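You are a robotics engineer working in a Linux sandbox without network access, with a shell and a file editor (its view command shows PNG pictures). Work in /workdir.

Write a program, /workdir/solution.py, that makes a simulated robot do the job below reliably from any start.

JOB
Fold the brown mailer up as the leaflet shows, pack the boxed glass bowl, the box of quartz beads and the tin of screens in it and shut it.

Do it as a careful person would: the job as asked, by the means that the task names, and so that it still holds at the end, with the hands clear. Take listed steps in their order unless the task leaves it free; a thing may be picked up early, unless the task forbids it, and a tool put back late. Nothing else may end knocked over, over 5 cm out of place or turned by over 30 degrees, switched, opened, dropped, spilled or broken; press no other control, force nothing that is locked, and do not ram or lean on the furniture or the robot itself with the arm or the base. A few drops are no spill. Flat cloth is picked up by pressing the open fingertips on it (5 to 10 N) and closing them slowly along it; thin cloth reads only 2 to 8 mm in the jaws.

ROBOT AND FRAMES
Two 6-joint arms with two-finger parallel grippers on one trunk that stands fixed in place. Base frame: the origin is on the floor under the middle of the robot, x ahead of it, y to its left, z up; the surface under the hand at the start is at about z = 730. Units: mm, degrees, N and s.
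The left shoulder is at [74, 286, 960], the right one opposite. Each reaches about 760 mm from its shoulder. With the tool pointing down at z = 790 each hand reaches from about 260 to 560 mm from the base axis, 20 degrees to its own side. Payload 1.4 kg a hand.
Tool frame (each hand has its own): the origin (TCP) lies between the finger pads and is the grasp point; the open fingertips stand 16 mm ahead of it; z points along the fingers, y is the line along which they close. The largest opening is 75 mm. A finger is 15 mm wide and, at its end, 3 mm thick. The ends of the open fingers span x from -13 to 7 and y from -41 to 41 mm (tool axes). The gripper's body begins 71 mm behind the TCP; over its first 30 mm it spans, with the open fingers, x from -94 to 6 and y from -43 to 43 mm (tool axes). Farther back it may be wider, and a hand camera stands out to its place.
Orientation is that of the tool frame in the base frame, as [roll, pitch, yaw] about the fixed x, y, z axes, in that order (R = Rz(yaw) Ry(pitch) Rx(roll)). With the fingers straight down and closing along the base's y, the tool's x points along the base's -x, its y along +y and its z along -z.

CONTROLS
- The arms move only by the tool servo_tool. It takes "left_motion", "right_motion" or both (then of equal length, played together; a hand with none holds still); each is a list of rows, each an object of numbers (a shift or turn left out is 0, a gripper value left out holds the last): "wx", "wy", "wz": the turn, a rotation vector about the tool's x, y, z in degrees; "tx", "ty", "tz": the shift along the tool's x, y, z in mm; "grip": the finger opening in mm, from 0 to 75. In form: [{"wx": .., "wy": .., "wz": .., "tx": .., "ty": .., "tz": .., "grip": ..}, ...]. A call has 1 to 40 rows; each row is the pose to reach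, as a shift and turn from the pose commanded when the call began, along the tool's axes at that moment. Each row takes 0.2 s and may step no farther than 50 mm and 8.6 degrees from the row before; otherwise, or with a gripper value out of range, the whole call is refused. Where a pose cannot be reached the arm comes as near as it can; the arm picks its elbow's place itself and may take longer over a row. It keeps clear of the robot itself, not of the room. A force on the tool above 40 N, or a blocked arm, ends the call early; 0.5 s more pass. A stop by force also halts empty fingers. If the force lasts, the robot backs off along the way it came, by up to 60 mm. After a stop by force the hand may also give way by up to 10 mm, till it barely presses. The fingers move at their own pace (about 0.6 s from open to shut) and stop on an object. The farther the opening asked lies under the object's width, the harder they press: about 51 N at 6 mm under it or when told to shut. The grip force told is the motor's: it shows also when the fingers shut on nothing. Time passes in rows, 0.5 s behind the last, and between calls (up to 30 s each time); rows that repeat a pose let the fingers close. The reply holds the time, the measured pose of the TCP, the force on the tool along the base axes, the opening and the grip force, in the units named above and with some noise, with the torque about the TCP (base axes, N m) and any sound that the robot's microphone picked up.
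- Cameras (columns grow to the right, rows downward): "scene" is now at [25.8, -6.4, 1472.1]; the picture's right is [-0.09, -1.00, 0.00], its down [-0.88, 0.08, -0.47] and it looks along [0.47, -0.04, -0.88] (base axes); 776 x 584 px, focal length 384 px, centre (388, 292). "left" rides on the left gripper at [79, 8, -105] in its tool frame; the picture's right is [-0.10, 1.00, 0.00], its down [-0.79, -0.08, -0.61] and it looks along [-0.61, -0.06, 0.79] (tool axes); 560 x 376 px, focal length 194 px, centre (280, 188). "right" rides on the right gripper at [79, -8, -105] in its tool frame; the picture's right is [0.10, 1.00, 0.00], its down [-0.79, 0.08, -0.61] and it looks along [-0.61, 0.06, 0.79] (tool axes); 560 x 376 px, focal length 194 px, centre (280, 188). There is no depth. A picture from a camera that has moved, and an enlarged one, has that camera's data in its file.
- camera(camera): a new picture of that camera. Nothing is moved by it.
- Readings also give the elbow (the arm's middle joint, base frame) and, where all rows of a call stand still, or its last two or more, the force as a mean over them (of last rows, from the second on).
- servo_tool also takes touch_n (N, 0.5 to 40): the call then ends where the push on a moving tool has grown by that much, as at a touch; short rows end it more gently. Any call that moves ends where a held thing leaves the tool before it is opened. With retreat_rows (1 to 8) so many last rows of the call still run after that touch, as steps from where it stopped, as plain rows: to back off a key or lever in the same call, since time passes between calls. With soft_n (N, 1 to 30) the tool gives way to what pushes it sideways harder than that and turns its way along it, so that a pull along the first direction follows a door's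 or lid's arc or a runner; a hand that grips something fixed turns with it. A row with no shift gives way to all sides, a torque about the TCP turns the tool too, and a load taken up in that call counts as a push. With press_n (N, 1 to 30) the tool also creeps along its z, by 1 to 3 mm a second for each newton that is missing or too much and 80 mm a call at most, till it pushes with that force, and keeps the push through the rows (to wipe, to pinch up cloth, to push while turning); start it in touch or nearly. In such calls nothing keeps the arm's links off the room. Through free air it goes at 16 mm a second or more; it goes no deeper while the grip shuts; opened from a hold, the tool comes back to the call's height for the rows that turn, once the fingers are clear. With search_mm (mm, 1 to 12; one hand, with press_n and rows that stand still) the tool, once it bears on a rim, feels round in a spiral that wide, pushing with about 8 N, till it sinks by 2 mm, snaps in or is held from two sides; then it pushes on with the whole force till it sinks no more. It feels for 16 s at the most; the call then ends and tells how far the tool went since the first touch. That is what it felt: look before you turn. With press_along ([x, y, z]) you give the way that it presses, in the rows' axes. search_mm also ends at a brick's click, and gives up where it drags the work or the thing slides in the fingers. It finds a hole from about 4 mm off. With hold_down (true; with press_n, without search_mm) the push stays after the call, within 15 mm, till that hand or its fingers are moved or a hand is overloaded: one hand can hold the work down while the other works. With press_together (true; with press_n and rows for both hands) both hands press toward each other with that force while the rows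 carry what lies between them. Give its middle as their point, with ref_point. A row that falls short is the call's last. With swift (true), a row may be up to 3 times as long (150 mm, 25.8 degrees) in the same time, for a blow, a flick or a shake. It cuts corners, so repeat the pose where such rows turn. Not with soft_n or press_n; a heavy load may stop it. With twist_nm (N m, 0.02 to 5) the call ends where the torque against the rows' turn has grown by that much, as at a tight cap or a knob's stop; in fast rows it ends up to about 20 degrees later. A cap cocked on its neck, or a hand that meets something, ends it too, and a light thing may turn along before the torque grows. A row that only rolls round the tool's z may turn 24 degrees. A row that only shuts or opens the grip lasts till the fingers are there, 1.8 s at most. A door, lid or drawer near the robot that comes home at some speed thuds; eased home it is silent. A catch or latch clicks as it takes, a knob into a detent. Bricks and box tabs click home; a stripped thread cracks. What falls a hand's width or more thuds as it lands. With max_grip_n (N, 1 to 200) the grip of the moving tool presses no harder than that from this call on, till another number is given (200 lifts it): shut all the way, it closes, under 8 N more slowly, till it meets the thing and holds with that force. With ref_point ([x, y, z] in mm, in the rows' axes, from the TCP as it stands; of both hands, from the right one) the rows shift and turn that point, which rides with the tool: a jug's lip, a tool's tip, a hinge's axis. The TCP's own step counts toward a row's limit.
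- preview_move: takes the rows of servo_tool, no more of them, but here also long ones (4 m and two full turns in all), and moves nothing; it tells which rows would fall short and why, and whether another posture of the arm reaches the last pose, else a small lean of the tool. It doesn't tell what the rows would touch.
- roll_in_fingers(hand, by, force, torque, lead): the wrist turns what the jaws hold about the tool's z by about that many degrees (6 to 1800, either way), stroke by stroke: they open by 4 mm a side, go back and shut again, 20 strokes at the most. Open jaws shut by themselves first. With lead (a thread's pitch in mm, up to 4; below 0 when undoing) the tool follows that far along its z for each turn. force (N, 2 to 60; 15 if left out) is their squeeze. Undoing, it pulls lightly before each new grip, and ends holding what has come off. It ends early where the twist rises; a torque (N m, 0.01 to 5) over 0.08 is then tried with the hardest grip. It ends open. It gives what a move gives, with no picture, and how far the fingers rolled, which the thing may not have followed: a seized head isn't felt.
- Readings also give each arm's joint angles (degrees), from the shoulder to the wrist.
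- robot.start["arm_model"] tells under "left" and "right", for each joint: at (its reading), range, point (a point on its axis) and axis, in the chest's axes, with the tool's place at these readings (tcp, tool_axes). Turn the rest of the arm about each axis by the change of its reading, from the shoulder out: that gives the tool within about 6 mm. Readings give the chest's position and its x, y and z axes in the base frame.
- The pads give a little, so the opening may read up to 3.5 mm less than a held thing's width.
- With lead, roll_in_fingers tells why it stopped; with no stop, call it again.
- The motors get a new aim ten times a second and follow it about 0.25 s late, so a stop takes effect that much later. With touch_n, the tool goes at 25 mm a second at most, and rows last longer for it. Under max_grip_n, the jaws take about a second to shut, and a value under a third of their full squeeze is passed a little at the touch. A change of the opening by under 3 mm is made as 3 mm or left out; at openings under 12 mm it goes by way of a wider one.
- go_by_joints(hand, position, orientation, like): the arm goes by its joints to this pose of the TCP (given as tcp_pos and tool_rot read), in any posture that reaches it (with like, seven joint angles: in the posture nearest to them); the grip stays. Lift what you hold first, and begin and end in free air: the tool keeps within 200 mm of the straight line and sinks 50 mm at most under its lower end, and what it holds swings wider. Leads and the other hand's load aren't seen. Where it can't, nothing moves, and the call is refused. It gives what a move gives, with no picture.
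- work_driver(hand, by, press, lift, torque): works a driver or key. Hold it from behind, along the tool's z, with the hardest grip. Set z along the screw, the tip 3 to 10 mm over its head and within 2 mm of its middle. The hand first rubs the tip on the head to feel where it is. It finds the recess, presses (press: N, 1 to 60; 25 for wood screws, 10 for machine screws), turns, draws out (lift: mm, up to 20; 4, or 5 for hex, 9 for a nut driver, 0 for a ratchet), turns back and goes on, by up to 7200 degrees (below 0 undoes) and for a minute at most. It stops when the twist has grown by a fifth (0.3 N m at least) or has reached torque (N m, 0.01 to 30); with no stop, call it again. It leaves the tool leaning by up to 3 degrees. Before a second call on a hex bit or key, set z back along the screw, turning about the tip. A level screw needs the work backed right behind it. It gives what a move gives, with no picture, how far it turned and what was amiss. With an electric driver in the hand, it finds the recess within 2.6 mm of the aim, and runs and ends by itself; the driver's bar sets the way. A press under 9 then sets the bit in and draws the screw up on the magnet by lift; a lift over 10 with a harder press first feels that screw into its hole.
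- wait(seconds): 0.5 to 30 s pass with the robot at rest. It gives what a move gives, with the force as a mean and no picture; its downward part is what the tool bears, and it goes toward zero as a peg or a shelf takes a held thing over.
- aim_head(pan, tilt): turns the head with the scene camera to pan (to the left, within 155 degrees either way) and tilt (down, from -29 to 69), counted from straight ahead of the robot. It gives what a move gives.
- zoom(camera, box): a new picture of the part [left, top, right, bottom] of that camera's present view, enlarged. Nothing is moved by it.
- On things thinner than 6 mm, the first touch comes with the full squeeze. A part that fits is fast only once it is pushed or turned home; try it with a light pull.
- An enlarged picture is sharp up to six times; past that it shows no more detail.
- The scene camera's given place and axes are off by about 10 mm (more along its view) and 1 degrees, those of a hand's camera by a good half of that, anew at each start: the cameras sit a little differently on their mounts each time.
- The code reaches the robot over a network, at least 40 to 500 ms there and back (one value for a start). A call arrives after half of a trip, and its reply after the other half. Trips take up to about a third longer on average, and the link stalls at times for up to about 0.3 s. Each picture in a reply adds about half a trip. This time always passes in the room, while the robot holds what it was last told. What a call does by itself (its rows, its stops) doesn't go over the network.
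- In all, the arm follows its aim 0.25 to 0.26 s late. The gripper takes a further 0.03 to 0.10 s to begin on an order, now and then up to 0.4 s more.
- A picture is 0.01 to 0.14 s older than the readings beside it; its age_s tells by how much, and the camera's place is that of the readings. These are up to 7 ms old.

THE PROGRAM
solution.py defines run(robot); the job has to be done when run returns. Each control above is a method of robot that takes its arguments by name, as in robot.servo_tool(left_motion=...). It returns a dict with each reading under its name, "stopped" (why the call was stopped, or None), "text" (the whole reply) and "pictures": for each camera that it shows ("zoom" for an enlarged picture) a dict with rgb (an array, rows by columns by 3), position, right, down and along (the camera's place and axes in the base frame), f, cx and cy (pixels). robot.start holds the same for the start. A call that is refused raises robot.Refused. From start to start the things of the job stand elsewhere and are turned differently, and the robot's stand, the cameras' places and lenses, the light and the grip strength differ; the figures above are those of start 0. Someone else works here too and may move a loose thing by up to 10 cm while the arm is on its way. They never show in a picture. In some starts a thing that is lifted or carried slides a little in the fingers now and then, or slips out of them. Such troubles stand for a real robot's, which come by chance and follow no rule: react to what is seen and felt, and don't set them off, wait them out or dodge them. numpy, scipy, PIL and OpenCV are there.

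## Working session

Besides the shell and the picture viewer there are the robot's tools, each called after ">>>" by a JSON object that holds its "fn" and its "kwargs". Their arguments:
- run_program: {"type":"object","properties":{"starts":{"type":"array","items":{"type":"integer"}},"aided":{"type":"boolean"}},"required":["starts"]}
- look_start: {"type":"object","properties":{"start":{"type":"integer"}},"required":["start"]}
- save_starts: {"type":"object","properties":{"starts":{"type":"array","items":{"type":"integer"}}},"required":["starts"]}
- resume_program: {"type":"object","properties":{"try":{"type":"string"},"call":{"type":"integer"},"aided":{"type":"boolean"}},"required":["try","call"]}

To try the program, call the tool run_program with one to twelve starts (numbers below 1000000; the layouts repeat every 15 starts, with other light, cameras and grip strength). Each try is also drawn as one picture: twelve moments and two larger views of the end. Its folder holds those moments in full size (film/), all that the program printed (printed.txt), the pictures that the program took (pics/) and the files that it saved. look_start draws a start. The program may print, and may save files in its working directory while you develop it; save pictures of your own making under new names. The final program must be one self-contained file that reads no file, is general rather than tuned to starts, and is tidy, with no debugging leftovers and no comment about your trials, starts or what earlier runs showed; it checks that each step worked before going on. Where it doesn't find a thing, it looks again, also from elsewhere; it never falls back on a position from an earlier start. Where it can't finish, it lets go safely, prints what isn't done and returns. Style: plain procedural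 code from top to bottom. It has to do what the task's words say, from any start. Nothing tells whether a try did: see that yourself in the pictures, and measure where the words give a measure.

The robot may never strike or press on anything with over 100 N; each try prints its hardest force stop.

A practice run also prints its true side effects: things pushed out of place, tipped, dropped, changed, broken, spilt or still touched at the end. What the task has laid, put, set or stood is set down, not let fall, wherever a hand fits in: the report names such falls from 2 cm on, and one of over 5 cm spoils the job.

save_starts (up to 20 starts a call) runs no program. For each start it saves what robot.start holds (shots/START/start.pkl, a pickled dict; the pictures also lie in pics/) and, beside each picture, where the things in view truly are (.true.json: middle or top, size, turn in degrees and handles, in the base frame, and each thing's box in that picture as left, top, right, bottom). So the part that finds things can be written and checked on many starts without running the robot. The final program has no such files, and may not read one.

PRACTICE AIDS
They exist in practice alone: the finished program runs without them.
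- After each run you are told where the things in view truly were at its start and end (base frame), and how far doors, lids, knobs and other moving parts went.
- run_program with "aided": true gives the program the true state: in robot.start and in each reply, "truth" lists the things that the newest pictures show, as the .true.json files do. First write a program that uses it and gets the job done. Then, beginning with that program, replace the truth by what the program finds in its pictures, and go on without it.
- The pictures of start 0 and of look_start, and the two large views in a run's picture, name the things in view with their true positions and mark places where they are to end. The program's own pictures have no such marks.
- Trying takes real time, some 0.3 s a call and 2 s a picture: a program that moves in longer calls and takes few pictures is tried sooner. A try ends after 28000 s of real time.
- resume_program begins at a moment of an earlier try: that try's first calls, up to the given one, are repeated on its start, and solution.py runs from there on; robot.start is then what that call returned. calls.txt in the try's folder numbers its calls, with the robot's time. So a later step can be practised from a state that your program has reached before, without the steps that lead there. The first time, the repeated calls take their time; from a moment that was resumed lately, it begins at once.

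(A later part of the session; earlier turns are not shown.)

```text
truly, at the start (base frame, mm): brown mailer middle [407.0, 173.0, 731.0], turned -86.0 degrees; boxed glass bowl middle [403.0, -142.0, 742.0], turned -22.0 degrees; brown mailer inside top [411.0, 173.0, 733.0], turned -86.0 degrees; box of quartz beads middle [305.0, -279.0, 739.0], turned -134.0 degrees; tin of screens middle [254.0, -45.0, 739.0], turned -123.0 degrees; brown mailer front wall middle [314.0, 166.0, 731.0], turned to 0.0 degrees (shut 90.0, open 0.0); brown mailer right inner wall middle [422.0, -26.0, 731.0], turned to 0.0 degrees (shut 90.0, open 0.0); mailer leaflet middle [580.0, -273.0, 863.0], turned -88.0 degrees; brown mailer right front ear middle [324.0, 44.0, 731.0], turned to -0.0 degrees (shut 90.0, open 0.0); brown mailer right wall top middle [419.0, 8.0, 731.0], turned to 0.0 degrees (shut 90.0, open 0.0); brown mailer right outer wall middle [417.0, 43.0, 731.0], turned to 0.0 degrees (shut 90.0, open 0.0); brown mailer left front ear middle [307.0, 288.0, 731.0], turned to -0.0 degrees (shut 90.0, open 0.0); brown mailer left outer wall middle [397.0, 302.0, 731.0], turned to 0.0 degrees (shut 90.0, open 0.0); brown mailer back wall middle [500.0, 179.0, 731.0], turned to -0.0 degrees (shut 90.0, open 0.0); brown mailer right back ear middle [507.0, 57.0, 731.0], turned to 0.0 degrees (shut 90.0, open 0.0); brown mailer left wall top middle [395.0, 337.0, 731.0], turned to 0.0 degrees (shut 90.0, open 0.0)
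truly, at the end (base frame, mm): brown mailer middle [388.0, -3.0, 731.0], turned -86.0 degrees; brown mailer right wall top middle [395.0, -98.0, 794.0], turned to 93.2 degrees (shut 90.0, open 0.0); brown mailer left wall top middle [380.0, 92.0, 795.0], turned to 89.0 degrees (shut 90.0, open 0.0); brown mailer right outer wall middle [395.0, -101.0, 763.0], turned to 89.6 degrees (shut 90.0, open 0.0); brown mailer left outer wall middle [380.0, 95.0, 763.0], turned to 89.6 degrees (shut 90.0, open 0.0); brown mailer right front ear middle [361.0, -100.0, 762.0], turned to 89.5 degrees (shut 90.0, open 0.0); brown mailer right lid wing middle [395.0, -89.0, 769.0], turned to 90.4 degrees (shut 90.0, open 0.0); brown mailer right inner wall middle [395.0, -94.0, 763.0], turned to 86.2 degrees (shut 90.0, open 0.0); brown mailer left front ear middle [346.0, 89.0, 762.0], turned to 89.5 degrees (shut 90.0, open 0.0); brown mailer left inner wall middle [381.0, 88.0, 764.0], turned to 90.4 degrees (shut 90.0, open 0.0); brown mailer left lid wing middle [381.0, 83.0, 769.0], turned to 91.4 degrees (shut 90.0, open 0.0); mailer leaflet middle [585.0, -274.0, 863.0], turned -89.0 degrees; brown mailer lid middle [388.0, -3.0, 792.0], turned to 91.1 degrees (shut 90.0, open 0.0); brown mailer front wall middle [326.0, -8.0, 763.0], turned to 89.3 degrees (shut 90.0, open 0.0); brown mailer tuck flap middle [329.0, -7.0, 762.0], turned to 88.5 degrees (shut 90.0, open 0.0); brown mailer back wall middle [448.0, 2.0, 763.0], turned to 91.1 degrees (shut 90.0, open 0.0)
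truly, parts that move: brown mailer front wall turns from 90 (shut) to 0 (open) degrees: 0 at the start, 0 to 148.5 on the way, 89.3 at the end; brown mailer right inner wall turns from 90 (shut) to 0 (open) degrees: 0 at the start, -0.1 to 110.4 on the way, 86.2 at the end; brown mailer right front ear turns from 90 (shut) to 0 (open) degrees: -0 at the start, -34.6 to 148.6 on the way, 89.5 at the end; brown mailer right wall top turns from 90 (shut) to 0 (open) degrees: 0 at the start, 0 to 98.7 on the way, 93.2 at the end; brown mailer right outer wall turns from 90 (shut) to 0 (open) degrees: 0 at the start, 0 to 90.3 on the way, 89.6 at the end; brown mailer left front ear turns from 90 (shut) to 0 (open) degrees: -0 at the start, -34.6 to 146.5 on the way, 89.5 at the end; brown mailer left outer wall turns from 90 (shut) to 0 (open) degrees: 0 at the start, 0 to 89.9 on the way, 89.6 at the end; brown mailer back wall turns from 90 (shut) to 0 (open) degrees: -0 at the start, -0 to 131.5 on the way, 91.1 at the end
While trying to set the tin of screens aside: the right hand missed the tin of screens
The mailer is folded, packed and shut.

start 77: the program ran to its end; ended at 1211 s after 496 calls; force stops 0; side effects: none; picture: runs/102_start77/film.png
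truly, at the start (base frame, mm): brown mailer middle [489.0, 275.0, 731.0], turned -74.0 degrees; boxed glass bowl middle [507.0, -167.0, 742.0], turned 54.0 degrees; brown mailer inside top [493.0, 276.0, 733.0], turned -74.0 degrees; box of quartz beads middle [413.0, -118.0, 739.0], turned -29.0 degrees; tin of screens middle [433.0, 16.0, 739.0], turned 64.0 degrees; brown mailer front wall middle [400.0, 250.0, 731.0], turned to 0.0 degrees (shut 90.0, open 0.0); brown mailer right front ear middle [435.0, 132.0, 731.0], turned to -0.0 degrees (shut 90.0, open 0.0); brown mailer left front ear middle [367.0, 367.0, 731.0], turned to -0.0 degrees (shut 90.0, open 0.0); brown mailer right outer wall middle [525.0, 150.0, 731.0], turned to 0.0 degrees (shut 90.0, open 0.0); brown mailer left outer wall middle [453.0, 400.0, 731.0], turned to 0.0 degrees (shut 90.0, open 0.0); brown mailer right wall top middle [535.0, 117.0, 731.0], turned to 0.0 degrees (shut 90.0, open 0.0); brown mailer left wall top middle [444.0, 434.0, 731.0], turned to 0.0 degrees (shut 90.0, open 0.0); brown mailer right inner wall middle [545.0, 84.0, 731.0], turned to 0.0 degrees (shut 90.0, open 0.0); brown mailer back wall middle [579.0, 301.0, 731.0], turned to -0.0 degrees (shut 90.0, open 0.0); brown mailer left inner wall middle [434.0, 467.0, 731.0], turned to 0.0 degrees (shut 90.0, open 0.0); brown mailer right back ear middle [611.0, 183.0, 731.0], turned to 0.0 degrees (shut 90.0, open 0.0)
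truly, at the end (base frame, mm): brown mailer middle [407.0, 11.0, 731.0], turned -90.0 degrees; brown mailer right wall top middle [407.0, -84.0, 795.0], turned to 86.3 degrees (shut 90.0, open 0.0); brown mailer left wall top middle [406.0, 107.0, 795.0], turned to 88.6 degrees (shut 90.0, open 0.0); brown mailer right outer wall middle [407.0, -87.0, 763.0], turned to 89.6 degrees (shut 90.0, open 0.0); brown mailer right front ear middle [373.0, -84.0, 762.0], turned to 89.5 degrees (shut 90.0, open 0.0); brown mailer left outer wall middle [406.0, 110.0, 763.0], turned to 89.6 degrees (shut 90.0, open 0.0); brown mailer left front ear middle [372.0, 106.0, 762.0], turned to 89.5 degrees (shut 90.0, open 0.0); brown mailer right inner wall middle [407.0, -80.0, 764.0], turned to 93.0 degrees (shut 90.0, open 0.0); brown mailer right lid wing middle [407.0, -75.0, 769.0], turned to 91.3 degrees (shut 90.0, open 0.0); brown mailer left inner wall middle [406.0, 103.0, 764.0], turned to 90.8 degrees (shut 90.0, open 0.0); brown mailer left lid wing middle [406.0, 98.0, 769.0], turned to 91.1 degrees (shut 90.0, open 0.0); brown mailer lid middle [407.0, 11.0, 792.0], turned to 91.0 degrees (shut 90.0, open 0.0); brown mailer front wall middle [345.0, 11.0, 763.0], turned to 89.2 degrees (shut 90.0, open 0.0); brown mailer tuck flap middle [348.0, 11.0, 762.0], turned to 88.6 degrees (shut 90.0, open 0.0); brown mailer back wall middle [467.0, 12.0, 763.0], turned to 91.2 degrees (shut 90.0, open 0.0); mailer leaflet middle [692.0, -168.0, 863.0], turned -87.0 degrees
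truly, parts that move: brown mailer front wall turns from 90 (shut) to 0 (open) degrees: 0 at the start, 0 to 147.4 on the way, 89.2 at the end; brown mailer right front ear turns from 90 (shut) to 0 (open) degrees: -0 at the start, -29.7 to 150.5 on the way, 89.5 at the end; brown mailer left front ear turns from 90 (shut) to 0 (open) degrees: -0 at the start, -29.7 to 148.4 on the way, 89.5 at the end; brown mailer right outer wall turns from 90 (shut) to 0 (open) degrees: 0 at the start, 0 to 90.4 on the way, 89.6 at the end; brown mailer left outer wall turns from 90 (shut) to 0 (open) degrees: 0 at the start, 0 to 90.3 on the way, 89.6 at the end; brown mailer right wall top turns from 90 (shut) to 0 (open) degrees: 0 at the start, -0.1 to 98.6 on the way, 86.3 at the end; brown mailer left wall top turns from 90 (shut) to 0 (open) degrees: 0 at the start, -0.8 to 99.4 on the way, 88.6 at the end; brown mailer right inner wall turns from 90 (shut) to 0 (open) degrees: 0 at the start, 0 to 110.6 on the way, 93 at the end
While trying to pack the box of quartz beads: the right hand missed the box of quartz beads
The mailer is folded, packed and shut.

start 78: the program ran to its end; ended at 1497 s after 523 calls; force stops 0; side effects: none; picture: runs/102_start78/film.png
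truly, at the start (base frame, mm): brown mailer middle [480.0, 261.0, 731.0], turned -92.0 degrees; boxed glass bowl middle [568.0, -59.0, 742.0], turned 50.0 degrees; brown mailer inside top [484.0, 261.0, 733.0], turned -92.0 degrees; box of quartz beads middle [457.0, -166.0, 739.0], turned 57.0 degrees; tin of screens middle [415.0, -40.0, 739.0], turned 77.0 degrees; brown mailer right front ear middle [385.0, 142.0, 731.0], turned to -0.0 degrees (shut 90.0, open 0.0); brown mailer front wall middle [388.0, 264.0, 731.0], turned to 0.0 degrees (shut 90.0, open 0.0); brown mailer right outer wall middle [476.0, 131.0, 731.0], turned to 0.0 degrees (shut 90.0, open 0.0); brown mailer right wall top middle [475.0, 96.0, 731.0], turned to 0.0 degrees (shut 90.0, open 0.0); brown mailer right inner wall middle [474.0, 62.0, 731.0], turned to 0.0 degrees (shut 90.0, open 0.0); brown mailer left front ear middle [392.0, 387.0, 731.0], turned to -0.0 degrees (shut 90.0, open 0.0); brown mailer right back ear middle [568.0, 136.0, 731.0], turned to 0.0 degrees (shut 90.0, open 0.0); brown mailer left outer wall middle [484.0, 391.0, 731.0], turned to 0.0 degrees (shut 90.0, open 0.0); brown mailer back wall middle [573.0, 258.0, 731.0], turned to -0.0 degrees (shut 90.0, open 0.0); brown mailer left wall top middle [486.0, 426.0, 731.0], turned to 0.0 degrees (shut 90.0, open 0.0)
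truly, at the end (base frame, mm): brown mailer middle [416.0, 11.0, 731.0], turned -90.0 degrees; brown mailer right wall top middle [415.0, -84.0, 795.0], turned to 86.7 degrees (shut 90.0, open 0.0); brown mailer left wall top middle [417.0, 106.0, 795.0], turned to 89.9 degrees (shut 90.0, open 0.0); brown mailer left outer wall middle [417.0, 109.0, 763.0], turned to 89.6 degrees (shut 90.0, open 0.0); brown mailer right outer wall middle [415.0, -88.0, 763.0], turned to 89.6 degrees (shut 90.0, open 0.0); brown mailer right front ear middle [381.0, -84.0, 762.0], turned to 89.5 degrees (shut 90.0, open 0.0); brown mailer left front ear middle [383.0, 106.0, 762.0], turned to 89.5 degrees (shut 90.0, open 0.0); brown mailer right inner wall middle [415.0, -81.0, 764.0], turned to 92.6 degrees (shut 90.0, open 0.0); brown mailer left inner wall middle [417.0, 102.0, 764.0], turned to 89.4 degrees (shut 90.0, open 0.0); brown mailer right lid wing middle [416.0, -76.0, 769.0], turned to 91.2 degrees (shut 90.0, open 0.0); brown mailer left lid wing middle [417.0, 97.0, 769.0], turned to 92.3 degrees (shut 90.0, open 0.0); brown mailer lid middle [417.0, 11.0, 792.0], turned to 91.3 degrees (shut 90.0, open 0.0); brown mailer front wall middle [354.0, 11.0, 763.0], turned to 89.3 degrees (shut 90.0, open 0.0); brown mailer tuck flap middle [357.0, 11.0, 762.0], turned to 88.3 degrees (shut 90.0, open 0.0); brown mailer back wall middle [477.0, 10.0, 763.0], turned to 90.9 degrees (shut 90.0, open 0.0); mailer leaflet middle [767.0, -126.0, 863.0], turned -88.0 degrees
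truly, parts that move: brown mailer right front ear turns from 90 (shut) to 0 (open) degrees: -0 at the start, -29.6 to 152.8 on the way, 89.5 at the end; brown mailer front wall turns from 90 (shut) to 0 (open) degrees: 0 at the start, 0 to 147.4 on the way, 89.3 at the end; brown mailer right outer wall turns from 90 (shut) to 0 (open) degrees: 0 at the start, -0.1 to 90.3 on the way, 89.6 at the end; brown mailer right wall top turns from 90 (shut) to 0 (open) degrees: 0 at the start, -0.6 to 99.1 on the way, 86.7 at the end; brown mailer right inner wall turns from 90 (shut) to 0 (open) degrees: 0 at the start, -0.5 to 110.6 on the way, 92.6 at the end; brown mailer left front ear turns from 90 (shut) to 0 (open) degrees: -0 at the start, -29.6 to 149 on the way, 89.5 at the end; brown mailer right back ear turns from 90 (shut) to 0 (open) degrees: 0 at the start, 0 to 139.9 on the way, 89.5 at the end; brown mailer left outer wall turns from 90 (shut) to 0 (open) degrees: 0 at the start, 0 to 90 on the way, 89.6 at the end
While trying to pack the tin of screens: the fingers came down on the tin of screens
The mailer is folded, packed and shut.

start 79: the program ran to its end; ended at 1244 s after 498 calls; force stops 0; side effects: none; picture: runs/102_start79/film.png
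truly, at the start (base frame, mm): brown mailer middle [440.0, 262.0, 731.0], turned -30.0 degrees; boxed glass bowl middle [525.0, -84.0, 742.0], turned 131.0 degrees; brown mailer inside top [442.0, 265.0, 733.0], turned -30.0 degrees; box of quartz beads middle [339.0, 0.0, 739.0], turned 45.0 degrees; tin of screens middle [424.0, -84.0, 739.0], turned -62.0 degrees; brown mailer left front ear middle [288.0, 244.0, 731.0], turned to -0.0 degrees (shut 90.0, open 0.0); brown mailer left outer wall middle [327.0, 327.0, 731.0], turned to 0.0 degrees (shut 90.0, open 0.0); brown mailer left wall top middle [297.0, 345.0, 731.0], turned to 0.0 degrees (shut 90.0, open 0.0); brown mailer front wall middle [393.0, 182.0, 731.0], turned to 0.0 degrees (shut 90.0, open 0.0); brown mailer left inner wall middle [267.0, 362.0, 731.0], turned to 0.0 degrees (shut 90.0, open 0.0); brown mailer left back ear middle [380.0, 403.0, 731.0], turned to 0.0 degrees (shut 90.0, open 0.0); brown mailer back wall middle [486.0, 342.0, 731.0], turned to 0.0 degrees (shut 90.0, open 0.0); brown mailer right front ear middle [499.0, 121.0, 731.0], turned to -0.0 degrees (shut 90.0, open 0.0); brown mailer right outer wall middle [552.0, 196.0, 731.0], turned to 0.0 degrees (shut 90.0, open 0.0); brown mailer left lid wing middle [438.0, 478.0, 731.0], turned to 0.0 degrees (shut 90.0, open 0.0); brown mailer right wall top middle [582.0, 179.0, 731.0], turned to 0.0 degrees (shut 90.0, open 0.0)
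truly, at the end (base frame, mm): brown mailer middle [419.0, 6.0, 731.0], turned -89.0 degrees; brown mailer right wall top middle [420.0, -89.0, 795.0], turned to 85.9 degrees (shut 90.0, open 0.0); brown mailer left wall top middle [417.0, 102.0, 795.0], turned to 88.8 degrees (shut 90.0, open 0.0); brown mailer right outer wall middle [421.0, -92.0, 763.0], turned to 89.6 degrees (shut 90.0, open 0.0); brown mailer right front ear middle [386.0, -89.0, 762.0], turned to 89.5 degrees (shut 90.0, open 0.0); brown mailer left outer wall middle [417.0, 105.0, 763.0], turned to 89.6 degrees (shut 90.0, open 0.0); brown mailer right inner wall middle [420.0, -85.0, 764.0], turned to 93.4 degrees (shut 90.0, open 0.0); brown mailer right lid wing middle [420.0, -80.0, 769.0], turned to 91.3 degrees (shut 90.0, open 0.0); brown mailer left front ear middle [382.0, 101.0, 762.0], turned to 89.5 degrees (shut 90.0, open 0.0); brown mailer left inner wall middle [417.0, 98.0, 764.0], turned to 90.5 degrees (shut 90.0, open 0.0); brown mailer left lid wing middle [417.0, 93.0, 769.0], turned to 91.0 degrees (shut 90.0, open 0.0); brown mailer lid middle [419.0, 6.0, 792.0], turned to 91.0 degrees (shut 90.0, open 0.0); brown mailer front wall middle [357.0, 5.0, 763.0], turned to 89.2 degrees (shut 90.0, open 0.0); brown mailer tuck flap middle [360.0, 5.0, 762.0], turned to 88.6 degrees (shut 90.0, open 0.0); brown mailer back wall middle [479.0, 8.0, 763.0], turned to 91.2 degrees (shut 90.0, open 0.0); mailer leaflet middle [686.0, -126.0, 863.0], turned -89.0 degrees
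truly, parts that move: brown mailer left front ear turns from 90 (shut) to 0 (open) degrees: -0 at the start, -23.8 to 147.5 on the way, 89.5 at the end; brown mailer left outer wall turns from 90 (shut) to 0 (open) degrees: 0 at the start, 0 to 90 on the way, 89.6 at the end; brown mailer left wall top turns from 90 (shut) to 0 (open) degrees: 0 at the start, -0.2 to 98.8 on the way, 88.8 at the end; brown mailer front wall turns from 90 (shut) to 0 (open) degrees: 0 at the start, 0 to 144.9 on the way, 89.2 at the end; brown mailer left inner wall turns from 90 (shut) to 0 (open) degrees: 0 at the start, -0.1 to 108.3 on the way, 90.5 at the end; brown mailer left back ear turns from 90 (shut) to 0 (open) degrees: 0 at the start, 0 to 141.2 on the way, 89.6 at the end; brown mailer back wall turns from 90 (shut) to 0 (open) degrees: 0 at the start, 0 to 132.8 on the way, 91.2 at the end; brown mailer right front ear turns from 90 (shut) to 0 (open) degrees: -0 at the start, -23.8 to 148.9 on the way, 89.5 at the end
The mailer is folded, packed and shut.

start 81: the program ran to its end; ended at 1118 s after 446 calls; force stops 0; side effects: none; picture: runs/102_start81/film.png
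truly, at the start (base frame, mm): brown mailer middle [290.0, 96.0, 731.0], turned -85.0 degrees; boxed glass bowl middle [367.0, -238.0, 742.0], turned 98.0 degrees; brown mailer inside top [294.0, 97.0, 733.0], turned -85.0 degrees; box of quartz beads middle [383.0, -344.0, 739.0], turned -94.0 degrees; tin of screens middle [445.0, -144.0, 739.0], turned 178.0 degrees; brown mailer right outer wall middle [303.0, -33.0, 731.0], turned to 0.0 degrees (shut 90.0, open 0.0); brown mailer right front ear middle [211.0, -34.0, 731.0], turned to -0.0 degrees (shut 90.0, open 0.0); brown mailer front wall middle [198.0, 88.0, 731.0], turned to 0.0 degrees (shut 90.0, open 0.0); brown mailer right wall top middle [306.0, -68.0, 731.0], turned to 0.0 degrees (shut 90.0, open 0.0); brown mailer right back ear middle [393.0, -17.0, 731.0], turned to 0.0 degrees (shut 90.0, open 0.0); brown mailer back wall middle [383.0, 105.0, 731.0], turned to -0.0 degrees (shut 90.0, open 0.0); brown mailer right inner wall middle [309.0, -102.0, 731.0], turned to 0.0 degrees (shut 90.0, open 0.0); brown mailer left outer wall middle [278.0, 226.0, 731.0], turned to 0.0 degrees (shut 90.0, open 0.0); brown mailer left front ear middle [187.0, 209.0, 731.0], turned to -0.0 degrees (shut 90.0, open 0.0); brown mailer right lid wing middle [485.0, 4.0, 731.0], turned to 0.0 degrees (shut 90.0, open 0.0); brown mailer left back ear middle [370.0, 227.0, 731.0], turned to 0.0 degrees (shut 90.0, open 0.0)
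truly, at the end (base frame, mm): brown mailer middle [395.0, 18.0, 731.0], turned -88.0 degrees; brown mailer right wall top middle [399.0, -77.0, 795.0], turned to 86.2 degrees (shut 90.0, open 0.0); brown mailer left wall top middle [391.0, 113.0, 795.0], turned to 90.2 degrees (shut 90.0, open 0.0); brown mailer left outer wall middle [391.0, 116.0, 763.0], turned to 89.6 degrees (shut 90.0, open 0.0); brown mailer right outer wall middle [399.0, -81.0, 763.0], turned to 89.6 degrees (shut 90.0, open 0.0); brown mailer right front ear middle [365.0, -79.0, 762.0], turned to 89.5 degrees (shut 90.0, open 0.0); brown mailer right lid wing middle [399.0, -69.0, 769.0], turned to 89.8 degrees (shut 90.0, open 0.0); brown mailer right inner wall middle [399.0, -74.0, 764.0], turned to 93.1 degrees (shut 90.0, open 0.0); brown mailer left inner wall middle [391.0, 109.0, 763.0], turned to 89.1 degrees (shut 90.0, open 0.0); brown mailer left front ear middle [357.0, 111.0, 762.0], turned to 89.5 degrees (shut 90.0, open 0.0); brown mailer left lid wing middle [392.0, 104.0, 769.0], turned to 91.5 degrees (shut 90.0, open 0.0); brown mailer lid middle [395.0, 18.0, 792.0], turned to 91.0 degrees (shut 90.0, open 0.0); brown mailer front wall middle [333.0, 15.0, 763.0], turned to 89.2 degrees (shut 90.0, open 0.0); brown mailer tuck flap middle [336.0, 15.0, 762.0], turned to 88.6 degrees (shut 90.0, open 0.0); mailer leaflet middle [649.0, -285.0, 863.0], turned -90.0 degrees; brown mailer back wall middle [456.0, 20.0, 763.0], turned to 91.2 degrees (shut 90.0, open 0.0)
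truly, parts that move: brown mailer right outer wall turns from 90 (shut) to 0 (open) degrees: 0 at the start, 0 to 90.3 on the way, 89.6 at the end; brown mailer right front ear turns from 90 (shut) to 0 (open) degrees: -0 at the start, -27.9 to 146.9 on the way, 89.5 at the end; brown mailer front wall turns from 90 (shut) to 0 (open) degrees: 0 at the start, 0 to 146.5 on the way, 89.2 at the end; brown mailer right wall top turns from 90 (shut) to 0 (open) degrees: 0 at the start, -0.1 to 98 on the way, 86.2 at the end; brown mailer right back ear turns from 90 (shut) to 0 (open) degrees: 0 at the start, 0 to 144.8 on the way, 89.5 at the end; brown mailer back wall turns from 90 (shut) to 0 (open) degrees: -0 at the start, -0 to 132 on the way, 91.2 at the end; brown mailer right inner wall turns from 90 (shut) to 0 (open) degrees: 0 at the start, 0 to 111.8 on the way, 93.1 at the end; brown mailer left outer wall turns from 90 (shut) to 0 (open) degrees: 0 at the start, 0 to 90.2 on the way, 89.6 at the end
The mailer is folded, packed and shut.

start 86: the program ran to its end; ended at 1130 s after 464 calls; force stops 0; side effects: none; picture: runs/102_start86/film.png
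truly, at the start (base frame, mm): brown mailer middle [453.0, 122.0, 731.0], turned -122.0 degrees; boxed glass bowl middle [306.0, -224.0, 742.0], turned -108.0 degrees; brown mailer inside top [456.0, 120.0, 733.0], turned -122.0 degrees; box of quartz beads middle [450.0, -307.0, 739.0], turned 22.0 degrees; tin of screens middle [516.0, -161.0, 739.0], turned -150.0 degrees; brown mailer right inner wall middle [346.0, -46.0, 731.0], turned to 0.0 degrees (shut 90.0, open 0.0); brown mailer right front ear middle [309.0, 68.0, 731.0], turned to -0.0 degrees (shut 90.0, open 0.0); brown mailer right wall top middle [364.0, -17.0, 731.0], turned to 0.0 degrees (shut 90.0, open 0.0); brown mailer right back ear middle [464.0, -30.0, 731.0], turned to 0.0 degrees (shut 90.0, open 0.0); brown mailer right outer wall middle [383.0, 13.0, 731.0], turned to 0.0 degrees (shut 90.0, open 0.0); brown mailer front wall middle [374.0, 172.0, 731.0], turned to 0.0 degrees (shut 90.0, open 0.0); brown mailer right lid wing middle [550.0, -70.0, 731.0], turned to 0.0 degrees (shut 90.0, open 0.0); brown mailer left front ear middle [441.0, 275.0, 731.0], turned to -0.0 degrees (shut 90.0, open 0.0); brown mailer back wall middle [531.0, 72.0, 731.0], turned to -0.0 degrees (shut 90.0, open 0.0); brown mailer lid middle [608.0, 23.0, 731.0], turned to -0.0 degrees (shut 90.0, open 0.0); brown mailer left outer wall middle [522.0, 232.0, 731.0], turned to 0.0 degrees (shut 90.0, open 0.0)
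truly, at the end (base frame, mm): brown mailer middle [412.0, 12.0, 731.0], turned -88.0 degrees; brown mailer right wall top middle [415.0, -83.0, 795.0], turned to 86.7 degrees (shut 90.0, open 0.0); brown mailer left wall top middle [410.0, 107.0, 794.0], turned to 91.6 degrees (shut 90.0, open 0.0); brown mailer right outer wall middle [415.0, -87.0, 763.0], turned to 89.6 degrees (shut 90.0, open 0.0); brown mailer left outer wall middle [409.0, 110.0, 763.0], turned to 89.6 degrees (shut 90.0, open 0.0); brown mailer right front ear middle [380.0, -84.0, 762.0], turned to 89.5 degrees (shut 90.0, open 0.0); brown mailer right lid wing middle [415.0, -75.0, 769.0], turned to 90.1 degrees (shut 90.0, open 0.0); brown mailer right inner wall middle [415.0, -79.0, 764.0], turned to 92.6 degrees (shut 90.0, open 0.0); brown mailer left inner wall middle [410.0, 103.0, 763.0], turned to 87.8 degrees (shut 90.0, open 0.0); brown mailer left lid wing middle [410.0, 98.0, 769.0], turned to 92.3 degrees (shut 90.0, open 0.0); brown mailer lid middle [412.0, 12.0, 792.0], turned to 91.0 degrees (shut 90.0, open 0.0); brown mailer front wall middle [350.0, 10.0, 763.0], turned to 89.2 degrees (shut 90.0, open 0.0); brown mailer tuck flap middle [353.0, 10.0, 762.0], turned to 88.6 degrees (shut 90.0, open 0.0); brown mailer back wall middle [473.0, 14.0, 763.0], turned to 91.2 degrees (shut 90.0, open 0.0); mailer leaflet middle [699.0, -335.0, 863.0], turned -90.0 degrees
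truly, parts that move: brown mailer right inner wall turns from 90 (shut) to 0 (open) degrees: 0 at the start, 0 to 104.9 on the way, 92.6 at the end; brown mailer right front ear turns from 90 (shut) to 0 (open) degrees: -0 at the start, -42.1 to 147.5 on the way, 89.5 at the end; brown mailer right wall top turns from 90 (shut) to 0 (open) degrees: 0 at the start, -0.1 to 99.4 on the way, 86.7 at the end; brown mailer right back ear turns from 90 (shut) to 0 (open) degrees: 0 at the start, 0 to 142.3 on the way, 89.5 at the end; brown mailer right outer wall turns from 90 (shut) to 0 (open) degrees: 0 at the start, 0 to 90.3 on the way, 89.6 at the end; brown mailer front wall turns from 90 (shut) to 0 (open) degrees: 0 at the start, 0 to 150.3 on the way, 89.2 at the end; brown mailer right lid wing turns from 90 (shut) to 0 (open) degrees: 0 at the start, 0 to 153.3 on the way, 90.1 at the end; brown mailer left front ear turns from 90 (shut) to 0 (open) degrees: -0 at the start, -42.1 to 147.9 on the way, 89.5 at the end
The mailer is folded, packed and shut.

start 89: the program ran to its end; ended at 1149 s after 436 calls; force stops 0; side effects: none; picture: runs/102_start89/film.png
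truly, at the start (base frame, mm): brown mailer middle [391.0, 125.0, 731.0], turned -61.0 degrees; boxed glass bowl middle [454.0, -334.0, 742.0], turned -8.0 degrees; brown mailer inside top [395.0, 127.0, 733.0], turned -61.0 degrees; box of quartz beads middle [314.0, -306.0, 739.0], turned -76.0 degrees; tin of screens middle [415.0, -196.0, 739.0], turned 163.0 degrees; brown mailer front wall middle [310.0, 80.0, 731.0], turned to 0.0 degrees (shut 90.0, open 0.0); brown mailer right front ear middle [371.0, -26.0, 731.0], turned to -0.0 degrees (shut 90.0, open 0.0); brown mailer left front ear middle [251.0, 188.0, 731.0], turned to -0.0 degrees (shut 90.0, open 0.0); brown mailer right outer wall middle [455.0, 12.0, 731.0], turned to 0.0 degrees (shut 90.0, open 0.0); brown mailer right wall top middle [472.0, -18.0, 731.0], turned to 0.0 degrees (shut 90.0, open 0.0); brown mailer left outer wall middle [328.0, 239.0, 731.0], turned to 0.0 degrees (shut 90.0, open 0.0); brown mailer right inner wall middle [488.0, -48.0, 731.0], turned to 0.0 degrees (shut 90.0, open 0.0); brown mailer left wall top middle [311.0, 269.0, 731.0], turned to 0.0 degrees (shut 90.0, open 0.0); brown mailer back wall middle [473.0, 171.0, 731.0], turned to -0.0 degrees (shut 90.0, open 0.0); brown mailer right back ear middle [531.0, 63.0, 731.0], turned to 0.0 degrees (shut 90.0, open 0.0); brown mailer left inner wall middle [294.0, 299.0, 731.0], turned to 0.0 degrees (shut 90.0, open 0.0)
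truly, at the end (base frame, mm): brown mailer middle [405.0, 17.0, 731.0], turned -90.0 degrees; brown mailer right wall top middle [405.0, -78.0, 795.0], turned to 86.6 degrees (shut 90.0, open 0.0); brown mailer left wall top middle [406.0, 112.0, 795.0], turned to 88.4 degrees (shut 90.0, open 0.0); brown mailer right outer wall middle [405.0, -82.0, 763.0], turned to 89.6 degrees (shut 90.0, open 0.0); brown mailer right front ear middle [370.0, -78.0, 762.0], turned to 89.5 degrees (shut 90.0, open 0.0); brown mailer left outer wall middle [406.0, 115.0, 763.0], turned to 89.6 degrees (shut 90.0, open 0.0); brown mailer left front ear middle [371.0, 112.0, 762.0], turned to 89.5 degrees (shut 90.0, open 0.0); brown mailer right inner wall middle [405.0, -75.0, 764.0], turned to 92.7 degrees (shut 90.0, open 0.0); brown mailer right lid wing middle [405.0, -70.0, 769.0], turned to 91.2 degrees (shut 90.0, open 0.0); brown mailer left inner wall middle [406.0, 108.0, 764.0], turned to 90.9 degrees (shut 90.0, open 0.0); brown mailer left lid wing middle [406.0, 103.0, 769.0], turned to 91.1 degrees (shut 90.0, open 0.0); brown mailer lid middle [406.0, 17.0, 792.0], turned to 91.0 degrees (shut 90.0, open 0.0); mailer leaflet middle [639.0, -242.0, 863.0], turned -98.0 degrees; brown mailer front wall middle [343.0, 17.0, 763.0], turned to 89.2 degrees (shut 90.0, open 0.0); brown mailer tuck flap middle [346.0, 17.0, 762.0], turned to 88.6 degrees (shut 90.0, open 0.0); brown mailer back wall middle [466.0, 16.0, 763.0], turned to 91.2 degrees (shut 90.0, open 0.0)
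truly, parts that move: brown mailer front wall turns from 90 (shut) to 0 (open) degrees: 0 at the start, 0 to 145.8 on the way, 89.2 at the end; brown mailer right front ear turns from 90 (shut) to 0 (open) degrees: -0 at the start, -26.1 to 150.4 on the way, 89.5 at the end; brown mailer left front ear turns from 90 (shut) to 0 (open) degrees: -0 at the start, -26.1 to 146.1 on the way, 89.5 at the end; brown mailer right outer wall turns from 90 (shut) to 0 (open) degrees: 0 at the start, 0 to 90.3 on the way, 89.6 at the end; brown mailer right wall top turns from 90 (shut) to 0 (open) degrees: 0 at the start, 0 to 97.4 on the way, 86.6 at the end; brown mailer left outer wall turns from 90 (shut) to 0 (open) degrees: 0 at the start, 0 to 89.9 on the way, 89.6 at the end; brown mailer right inner wall turns from 90 (shut) to 0 (open) degrees: 0 at the start, 0 to 111.2 on the way, 92.7 at the end; brown mailer left wall top turns from 90 (shut) to 0 (open) degrees: 0 at the start, -0.3 to 98.7 on the way, 88.4 at the end
The mailer is folded, packed and shut.
```

```bash
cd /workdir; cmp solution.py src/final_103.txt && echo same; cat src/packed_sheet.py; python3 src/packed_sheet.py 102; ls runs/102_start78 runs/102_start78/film
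```

```text
same
import sys,glob,os
from PIL import Image,ImageDraw
run=sys.argv[1]; tiles=[]
for d in sorted(glob.glob(f'runs/{run}_start*')):
    z=sorted(glob.glob(d+'/pics/*_zoom.png'))
    r=sorted(glob.glob(d+'/pics/*_right.png'))
    # the zoom pictures after the last item's hand picture: take the one just before the first wing
    n=[int(os.path.basename(f)[:3]) for f in z]
    k=max(i for i in range(1,len(n)) if n[i]-n[i-1]==1)
    im=Image.open(z[k]).convert('RGB'); w,h=im.size
    im=im.resize((480,int(480*h/w))); ImageDraw.Draw(im).text((4,4),d.split('/')[1]+' '+str(n[k]),fill=(255,255,0)); tiles.append(im)
H=max(t.size[1] for t in tiles); S=Image.new('RGB',(480*4,H*((len(tiles)+3)//4)))
for i,t in enumerate(tiles): S.paste(t,(480*(i%4),H*(i//4)))
S.save('pics/packed_sheet.png'); print(S.size)
(1920, 1083)
runs/102_start78:
calls.txt
film
film.png
pics
printed.txt
solution.py

runs/102_start78/film:
00_0s.png
01_32s.png
02_92s.png
03_135s.png
04_221s.png
05_327s.png
06_506s.png
07_716s.png
08_892s.png
09_1046s.png
10_1286s.png
11_1497s.png
```

```bash
cd /workdir; sed -n 330,700p src/70_steps.py
```

```text
            S.angles[f'{hand} {wall} ear'] = 80
    lift_off(OTHER[hand], hold)


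# ---------------------------------------------------------------------------------------------- side walls

def break_side_crease(hand):
    """Holds one side wall flat and tips the mailer over it by its front wall."""
    s, other, front = SIDE[hand], OTHER[hand], S.angles['front']

    def grip(a, wall, width):
        tipped = turn_about(vec(0, s * 98, CARD / 2), (-s * a, 0, 0))
        point = on_panel('front', {'front': wall}, (-102, -s * 55), -CARD / 2)
        return pose(tipped[:3, :3] @ lean(-s * 90, 44, -s * 90), put(tipped, point), width)

    hold, clear = fingertip((-10, s * 128, CARD), s * 92, 52, s * 160), shifted(grip(0, front, 36), (0, -s * 40, 50))
    hold_down(hand, hold, 11)
    travel(other, clear)
    go(other, grip(0, front, 36))
    go(other, grip(0, front + 3, 20), *[grip(0, 85, 0)] * 3)
    check_grip(other, 'front wall')
    go(other, *[pushing(grip(a, 85, 0), *rotation((-s * a, 0, 0)) @ (0, s, 1.5)) for a in range(3, 37, 3)], step=7)
    wait(5)
    go(other, *[grip(a, 85, 0) for a in (30, 22, 16)], step=9)
    lift_off(hand, hold, 22)
    go(hand, shifted(hold, (0, s * 60, 82)))
    go(other, grip(8, 85, 0), grip(0, 85, 0), grip(0, front + 3, 20), *[grip(0, front, 36)] * 2, step=9)
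    go(other, clear)
    S.angles[f'{hand} outer'] = 16


def side_angles(hand, outer, roll):
    return {f'{hand} outer': outer, f'{hand} top': roll / 2, f'{hand} inner': roll / 2}


def roll_of(hand):
    return S.angles[f'{hand} top'] + S.angles[f'{hand} inner']


def roll_side_wall(hand):
    """Raises the outer wall with one finger and rolls the inner wall over the ears, opening the jaws around both."""
    s, start, rolled = SIDE[hand], S.angles[f'{hand} outer'], min(112, roll_of(hand))

    def push(outer, roll, along, width=0, off=3, force=0, R=None):
        angles, total = side_angles(hand, outer, roll), outer + roll
        if R is None:
            R = lean(s * ramp(total, 20, 90, 90, 125, 150, 155, 200, 180),
                     ramp(total, 15, 45, 90, 27, 150, 19, 200, 16), s * ramp(total, 0, 150, 90, 180))
        point = on_panel(f'{hand} inner', angles, (ramp(total, 30, -10, 80, -28), s * (168.3 + along)), off)
        return pose(R, point, width, fold(angles)[f'{hand} inner'][:3, 2] * force,
                    vec(0, np.sign(-s * R[1, 1]) * width / 2, 16))

    def clasp(outer, roll, wider=0, off=0):
        R = rotation((s * (outer - ramp(roll, 112, 95, 140, 90)), 0, 0)) @ lean(180, 16, 180)
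        return push(outer, roll, 40, 10 + 40 * sind(max(roll, 112)) + wider, off, 0, R)

    if rolled < 50:
        travel(hand, push(start + 20, rolled, 100))
        go(hand, push(start, rolled, 82, 0, 12), push(start, rolled, 50, 0, 12), step=12)
        go(hand, *[push(a, rolled, ramp(a, 20, 50, 60, 25), 0, 3, 1.5) for a in np.linspace(start, 86, 11)],
           push(86, rolled + 8, 45, 10, 4, 1.5), step=6)
        go(hand, *[push(91, roll, 45, ramp(roll, 10, 10, 55, 70), ramp(roll, 0, 4, 90, 1), 3)
                   for roll in np.arange(rolled + 10, 121, 10)],
           *[push(90, roll, 45, ramp(roll, 120, 70, 140, 45, 155, 32), 0) for roll in (130, 140, 148, 155)], step=5)
    else:  # the creases are soft from an earlier roll, so the other finger has to raise the outer wall
        midway = min(90, start + .4 * (112 - rolled))
        travel(hand, shifted(clasp(start, rolled, 25, 35), (-10, s * 15, 15)))
        go(hand, clasp(start, rolled, 25, 20), step=12)
        go(hand, *[clasp(*stop, 25) for stop in np.linspace((start, rolled), (midway, 112), 6)],
           *[clasp(midway, 112, wider) for wider in (19, 13, 7, 3, 0)],
           *[clasp(a, 112) for a in np.linspace(midway, 90, 8)],
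           *[clasp(90, roll, ramp(roll, 120, 0, 155, 5)) for roll in (120, 130, 140, 148, 155)], step=5)
    check_empty(hand)


def seat_side_wall(hand):
    """Squeezes the double wall flat and drags its inner wall down in a light grip, until both tabs have clicked."""
    for grip in (6, 6, 8, 12, 16, 18, 18, 18):
        go(hand, *[wall_grip(hand, 26, 6)] * 2, *[wall_grip(hand, 0, 8)] * 6, step=5, max_grip_n=200)
        if jaws(hand) < 10.5:
            go(hand, *[wall_grip(hand, 0, 8)] * 5, max_grip_n=grip)
        if jaws(hand) < 10.5 and squeeze(hand) < grip + 10:
            go(hand, *[wall_grip(hand, 0, rise) for rise in (*range(6, -11, -2), -10)])
            go(hand, *[wall_grip(hand, 26, -2)] * 3, max_grip_n=200)
        if S.clicks >= 2:
            break
    go(hand, *[wall_grip(hand, 30, 2)] * 3, max_grip_n=200)
    go(hand, shifted(wall_grip(hand, 30), (-15, 0, 70)))
    S.angles.update(side_angles(hand, 89.5, 180))


def press_side_wall(hand):
    p = pose(lean(180, 15, SIDE[hand] * 100), (-15, SIDE[hand] * 93, 66))
    travel(hand, shifted(p, (-10, 0, 25)))
    go(hand, shifted(p, (0, 0, 6)), step=12)
    go(hand, pushing(p, 0, 0, -8), pushing(p, 0, 0, -20), pushing(p, 0, 0, -20), step=3)
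    go(hand, p, shifted(p, (-20, 0, 34)), step=15)


def close_right_side():
    """The left hand keeps the back wall upright and the mailer down meanwhile."""
    hold = floor_hold('right', 10)
    hold_down('right', hold, 13)
    take_lid(88)
    go('left', pushing(lid_grip(93, 0), 0, 0, -6), step=6)
    S.angles['back'] = 90
    lift_off('right', hold, 17)
    go('right', shifted(hold, (-25, -60, 127)))
    roll_side_wall('right')
    seat_side_wall('right')
    press_side_wall('right')
    leave_lid(90)


def close_left_side():
    """The right hand holds the mailer by its finished side meanwhile."""
    above = shifted(wall_grip('right', 30), (-15, 0, 70))
    travel('right', above)
    go('right', wall_grip('right', 30, 4))
    go('right', *[wall_grip('right', 0, 4)] * 3)
    go('right', pushing(wall_grip('right', 0, 4), 0, 0, -8), step=5)
    roll_side_wall('left')
    seat_side_wall('left')
    go('right', *[wall_grip('right', 30, 4)] * 4, above)
    stand_by('right')
    press_side_wall('left')


# ---------------------------------------------------------------------------------------------- packing

Grip = namedtuple('Grip', 'turn tilt size')  # turn: of the hand's lean from the item's length; size: between the jaws


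def item_pose(place, grip, height, width):
    """The right hand over an item's place, `height` above where it takes it from the table."""
    x, y, yaw = place_of(inverse(S.box) @ on_table(*place))
    return pose(lean(yaw + grip.turn, grip.tilt, yaw + grip.turn), (x, y, 13 + height), width, tip=vec(0, 0, 8))


def opening_for(grip):
    return min(75, grip.size + 26)


def room_at_item(place, grip, tree):
    p = item_pose(place, grip, 0, opening_for(grip))
    joints = [ideal_joints('right', shifted(p, (0, 0, rise)), S.box) for rise in (0, 60)]
    room = spare_room('right', joints[0], p.width, tree, present_balls('left')) + (12, 40, 12, 0, 0, 0)
    return min(*room, *[joint_room(q) - 4 for q in joints], (p.width - grip.size) / 2)


def best_grip(name):
    item, tree = ITEMS[name], obstacle_tree(name)
    turns = range(0, 360, 30 if item.length == item.width else 90)
    grips = [Grip(turn, tilt, item.length if turn % 180 else item.width) for turn in turns for tilt in (22, 30, 40, 50)]
    return max(grips, key=lambda grip: (min(room_at_item(S.items[name], grip, tree), 9) - grip.tilt / 4
                                        - 9 * (grip.size > item.width)))


def in_mailer(name):
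    corners = put(inverse(S.box) @ on_table(*S.items[name]), np.insert(item_outline(name), 2, 0, axis=1))
    return (np.abs(corners[:, :2]) < (63, 91)).all()


def apart(name, a, b):
    """How far an item's ends lie apart between two of its places."""
    item = ITEMS[name]
    return np.linalg.norm((a - b)[:2]) + abs(sind(a[2] - b[2])) * (item.length - item.width) * 3


def hover_over(name):
    """Brings the right hand over an item and has a last look from there, in case the item has been moved."""
    place, confirmed = find_item(name), False
    for _ in range(4):
        grip = best_grip(name)
        travel('right', item_pose(place, grip, 80 if in_mailer(name) else 55, opening_for(grip)))
        seen = item_in(hand_view('right'), name, place)
        if seen is not None and apart(name, seen, place) < (26 if confirmed else 13):
            return vec(*(.7 * seen + .3 * place)[:2], place[2]), grip
        if confirmed:
            return place, grip
        stand_by('right')
        before, place = place, find_item(name)
        confirmed = apart(name, before, place) < 4
    raise Trouble(f'the {name} is not where it was seen')


def pick_up(name):
    place, grip = hover_over(name)
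    low = CARD * in_mailer(name)
    rim = item_pose(place, grip, low + ITEMS[name].height - 13, opening_for(grip))
    go('right', shifted(rim, (0, 0, 14)), rim, rim, step=12)
    if miss_of('right', rim)[2] > 4.5:
        raise Trouble(f'the fingers came down on the {name}')
    go('right', item_pose(place, grip, low, opening_for(grip)), step=6)
    go('right', *[item_pose(place, grip, low, 0)] * 2, max_grip_n=25)
    if jaws('right') < 10:
        raise Trouble(f'the right hand missed the {name}')
    S.carried = name
    go('right', item_pose(place, grip, 85 if low else 28, 0), step=12)
    return grip


def check_carried():
    if jaws('right') < 10:
        name, S.carried = S.carried, None
        S.items[name] = vec(*(S.box @ tool_now('right'))[:2, 3], 0)
        raise Trouble(f'the {name} slipped out')


def put_down(place, grip, floor, height):
    """Carries the held item over a place at `height`, and sets it down on a floor that high."""
    check_carried()
    travel('right', item_pose(place, grip, height, 0))
    check_carried()
    go('right', item_pose(place, grip, floor + 12, 0), item_pose(place, grip, floor + 1, 0), step=9)
    go('right', item_pose(place, grip, floor - 1, 0))
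    check_carried()
    width = min(75, jaws('right') + 9)
    go('right', *[item_pose(place, grip, floor, width)] * 3, max_grip_n=200)
    S.items[S.carried], S.carried = place, None
    go('right', item_pose(place, grip, floor + 26, width), item_pose(place, grip, max(height, 55), width), step=14)


def in_the_way(place):
    """Whether an item there would meet the mailer or the right hand during the folding."""
    return place[1] > FOLDING_PLACE[1] - 355


def set_aside(name, grip):
    """Sets the held item down to the right, turned so that it can be taken by its long sides."""
    tree, towards = obstacle_tree(name), 255 if grip.size > ITEMS[name].width else 180
    spots = [vec(x, y, towards - grip.turn) for x in range(260, 561, 15) for y in range(-500, -150, 10)]
    spots = [spot for spot in spots if not in_the_way(spot + (0, 12, 0)) and depth_in(S.table, [spot])[0] > 42
             and leaflet_gap([(*spot[:2], TABLE)])[0] > 55]
    if not spots:
        put_down(S.items[name], grip, 0, 28)
        raise Trouble(f'there is no room to set the {name} aside')

    def cost(spot):
        nearest = min([np.linalg.norm((spot - place)[:2]) for other, place in S.items.items() if other != name] + [110])
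        return np.linalg.norm((spot - S.items[name])[:2]) / 4 + abs(spot[0] - 390) / 4 - 3 * nearest

    spots = sorted(spots, key=cost)[:40]
    put_down(max(spots, key=lambda spot: min(room_at_item(spot, grip, tree), 5)), grip, 0, 28)


def pack(name):
    """The tin goes in the middle and the boxes to its sides, with their length from front to back."""
    grip = pick_up(name)
    if grip.size > ITEMS[name].width:
        set_aside(name, grip)
        stand_by('right')
        grip = pick_up(name)
    put_down(place_of(S.box @ rigid(rotation((0, 0, 180 - grip.turn)), (-5, ITEMS[name].berth, 0))), grip, CARD, 88)


def packed(name, lenient=True):
    """Whether an item lies in the mailer, and unless lenient so that it leaves room for the others."""
    y = put(inverse(S.box), (*find_item(name)[:2], TABLE))[1]
    return in_mailer(name) and (lenient or abs(y - ITEMS[name].berth) < (15 if ITEMS[name].berth else 7))


# ---------------------------------------------------------------------------------------------- the lid

def fold_wing(hand):
    """Twists a wing past square, then slides the open jaws over wing and lid to fold it nearly flat."""
    s, name = SIDE[hand], f'{hand} wing'

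    def grip(a, width=0):
        return astride(fold({**S.angles, name: a})[name], (200, s * 116), s * 45, s, width)

    def pinch(y, width, behind):
        return astride(fold(S.angles)['lid'], (189, s * y), s * 68, s, width, off=width / 2 - behind - CARD / 2)

    take_tuck(OTHER[hand])
    start = S.angles[name]
    if start < 58:
        travel(hand, drawn_back(grip(start, 40), 62))
        go(hand, grip(start, 40))
        go(hand, *[grip(start)] * 3)
        check_grip(hand, 'wing')
        go(hand, *map(grip, np.linspace(start, 120, 13)[1:]))
        wait(4)
        go(hand, *map(grip, (108, 95, 82, 70)), *[grip(70, 24)] * 3, drawn_back(grip(70, 24), 65))
        S.angles[name] = 70
    travel(hand, pinch(135, 52, 9))
    go(hand, pinch(105, 52, 9))
    go(hand, *[pushing(pinch(*stop), 0, -s * 3, 0)
               for stop in ((85, 48, 8), (72, 41, 6), (62, 33, 4), (50, 27, 2), (37, 27, 2))], step=5)
    wait(10)
    go(hand, pinch(40, 36, 3), pinch(46, 48, 5), pinch(54, 60, 7), *[pinch(62, 75, 9)] * 2, step=8)
    go(hand, pinch(135, 75, 9), step=15)
    S.angles[name] = 90
    leave_tuck(OTHER[hand], S.angles['tuck'])


def fold_tuck():
    def steady(width):
        return pose(lean(180, 42, 180), (-18, -94.7, 42), width)

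    take_tuck('left')
    travel('right', shifted(steady(30), (-50, 0, 60)))
    go('right', steady(30))
    go('right', *[steady(0)] * 3, pushing(steady(0), 0, 0, -5))
    go('left', *[pushing(tuck_grip('left', a, 0), 2, 0, 0) for a in np.linspace(S.angles['tuck'], 84, 15)[1:]])
    wait(9)
    go('left', *[tuck_grip('left', a, 0) for a in (75, 65, 55)])
    leave_tuck('left', 55)
    S.angles['tuck'] = 48
    go('right', *[steady(30)] * 3, shifted(steady(30), (-50, 0, 60)))


def shut_lid():
    """Pinches lid and tuck flap to a V, leads the flap in behind the front wall and presses the lid home."""
    lid, tuck = S.angles['lid'], S.angles['tuck']

    def jaw_line(roll):
        return vec(cosd(roll), 0, -sind(roll))

    def pinch(lid, tuck, wider=0):
        angles, roll = {**S.angles, 'lid': lid, 'tuck': tuck}, ramp(lid, 30, 0, 72, -30)
        on_tuck, on_lid = on_panel('tuck', angles, (284, 20)), on_panel('lid', angles, (204, 20))
        normal = fold(angles)['lid'][:3, 2]
        width = min(75, (on_lid - on_tuck) @ normal / (jaw_line(roll) @ normal) + wider)
        R = rotation((0, roll, 0)) @ lean(90, ramp(lid, 10, 30, 55, 12), 90)
        return pose(R, on_tuck + jaw_line(roll) * width / 2, width, tip=vec(4, 0, 16))

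    def press(lid, roll, width, force=4):
        R = rotation((0, roll, 0)) @ lean(90, 12, 90)
        return pose(R, on_panel('lid', {**S.angles, 'lid': lid}, (196, 20)), width, -force * UP,
                    vec(4, 0, 16) + R.T @ jaw_line(roll) * width / 2)

    travel('left', shifted(pinch(lid, tuck, 16), (0, 0, 30)))
    go('left', shifted(pinch(lid, tuck, 12), (0, 0, 3)), step=8)
    stops = [(lid, a) for a in np.linspace(tuck, 112, 10)[1:]]
    stops += [(a, ramp(a, 45, 112, 58, 114)) for a in np.linspace(lid, 72, 18)[1:]]
    go('left', *[pushing(pinch(a, b, ramp(b, 50, 12, 110, 0)), 0, 0, ramp(a, 24, -5, 45, -3))
                 for a, b in stops], step=5)
    S.angles.update(lid=40, tuck=70)
    if miss_of('left', pinch(72, 114))[2] > 14:
        raise Trouble('the lid does not go down')
    go('left', *[press(72 + 4 * t, 20 * t - 30, ramp(t, 0, pinch(72, 114).width, 1, 75)) for t in np.linspace(0, 1, 9)],
       press(80, -3, 75), press(85, 5, 75), press(90, 5, 75), press(91, 5, 75, 10), step=4)
    wait(14)
    go('left', press(90, 5, 75, 0), shifted(press(90, 5, 75), (0, 0, 70)))
    S.angles.update(lid=90, tuck=90)
```

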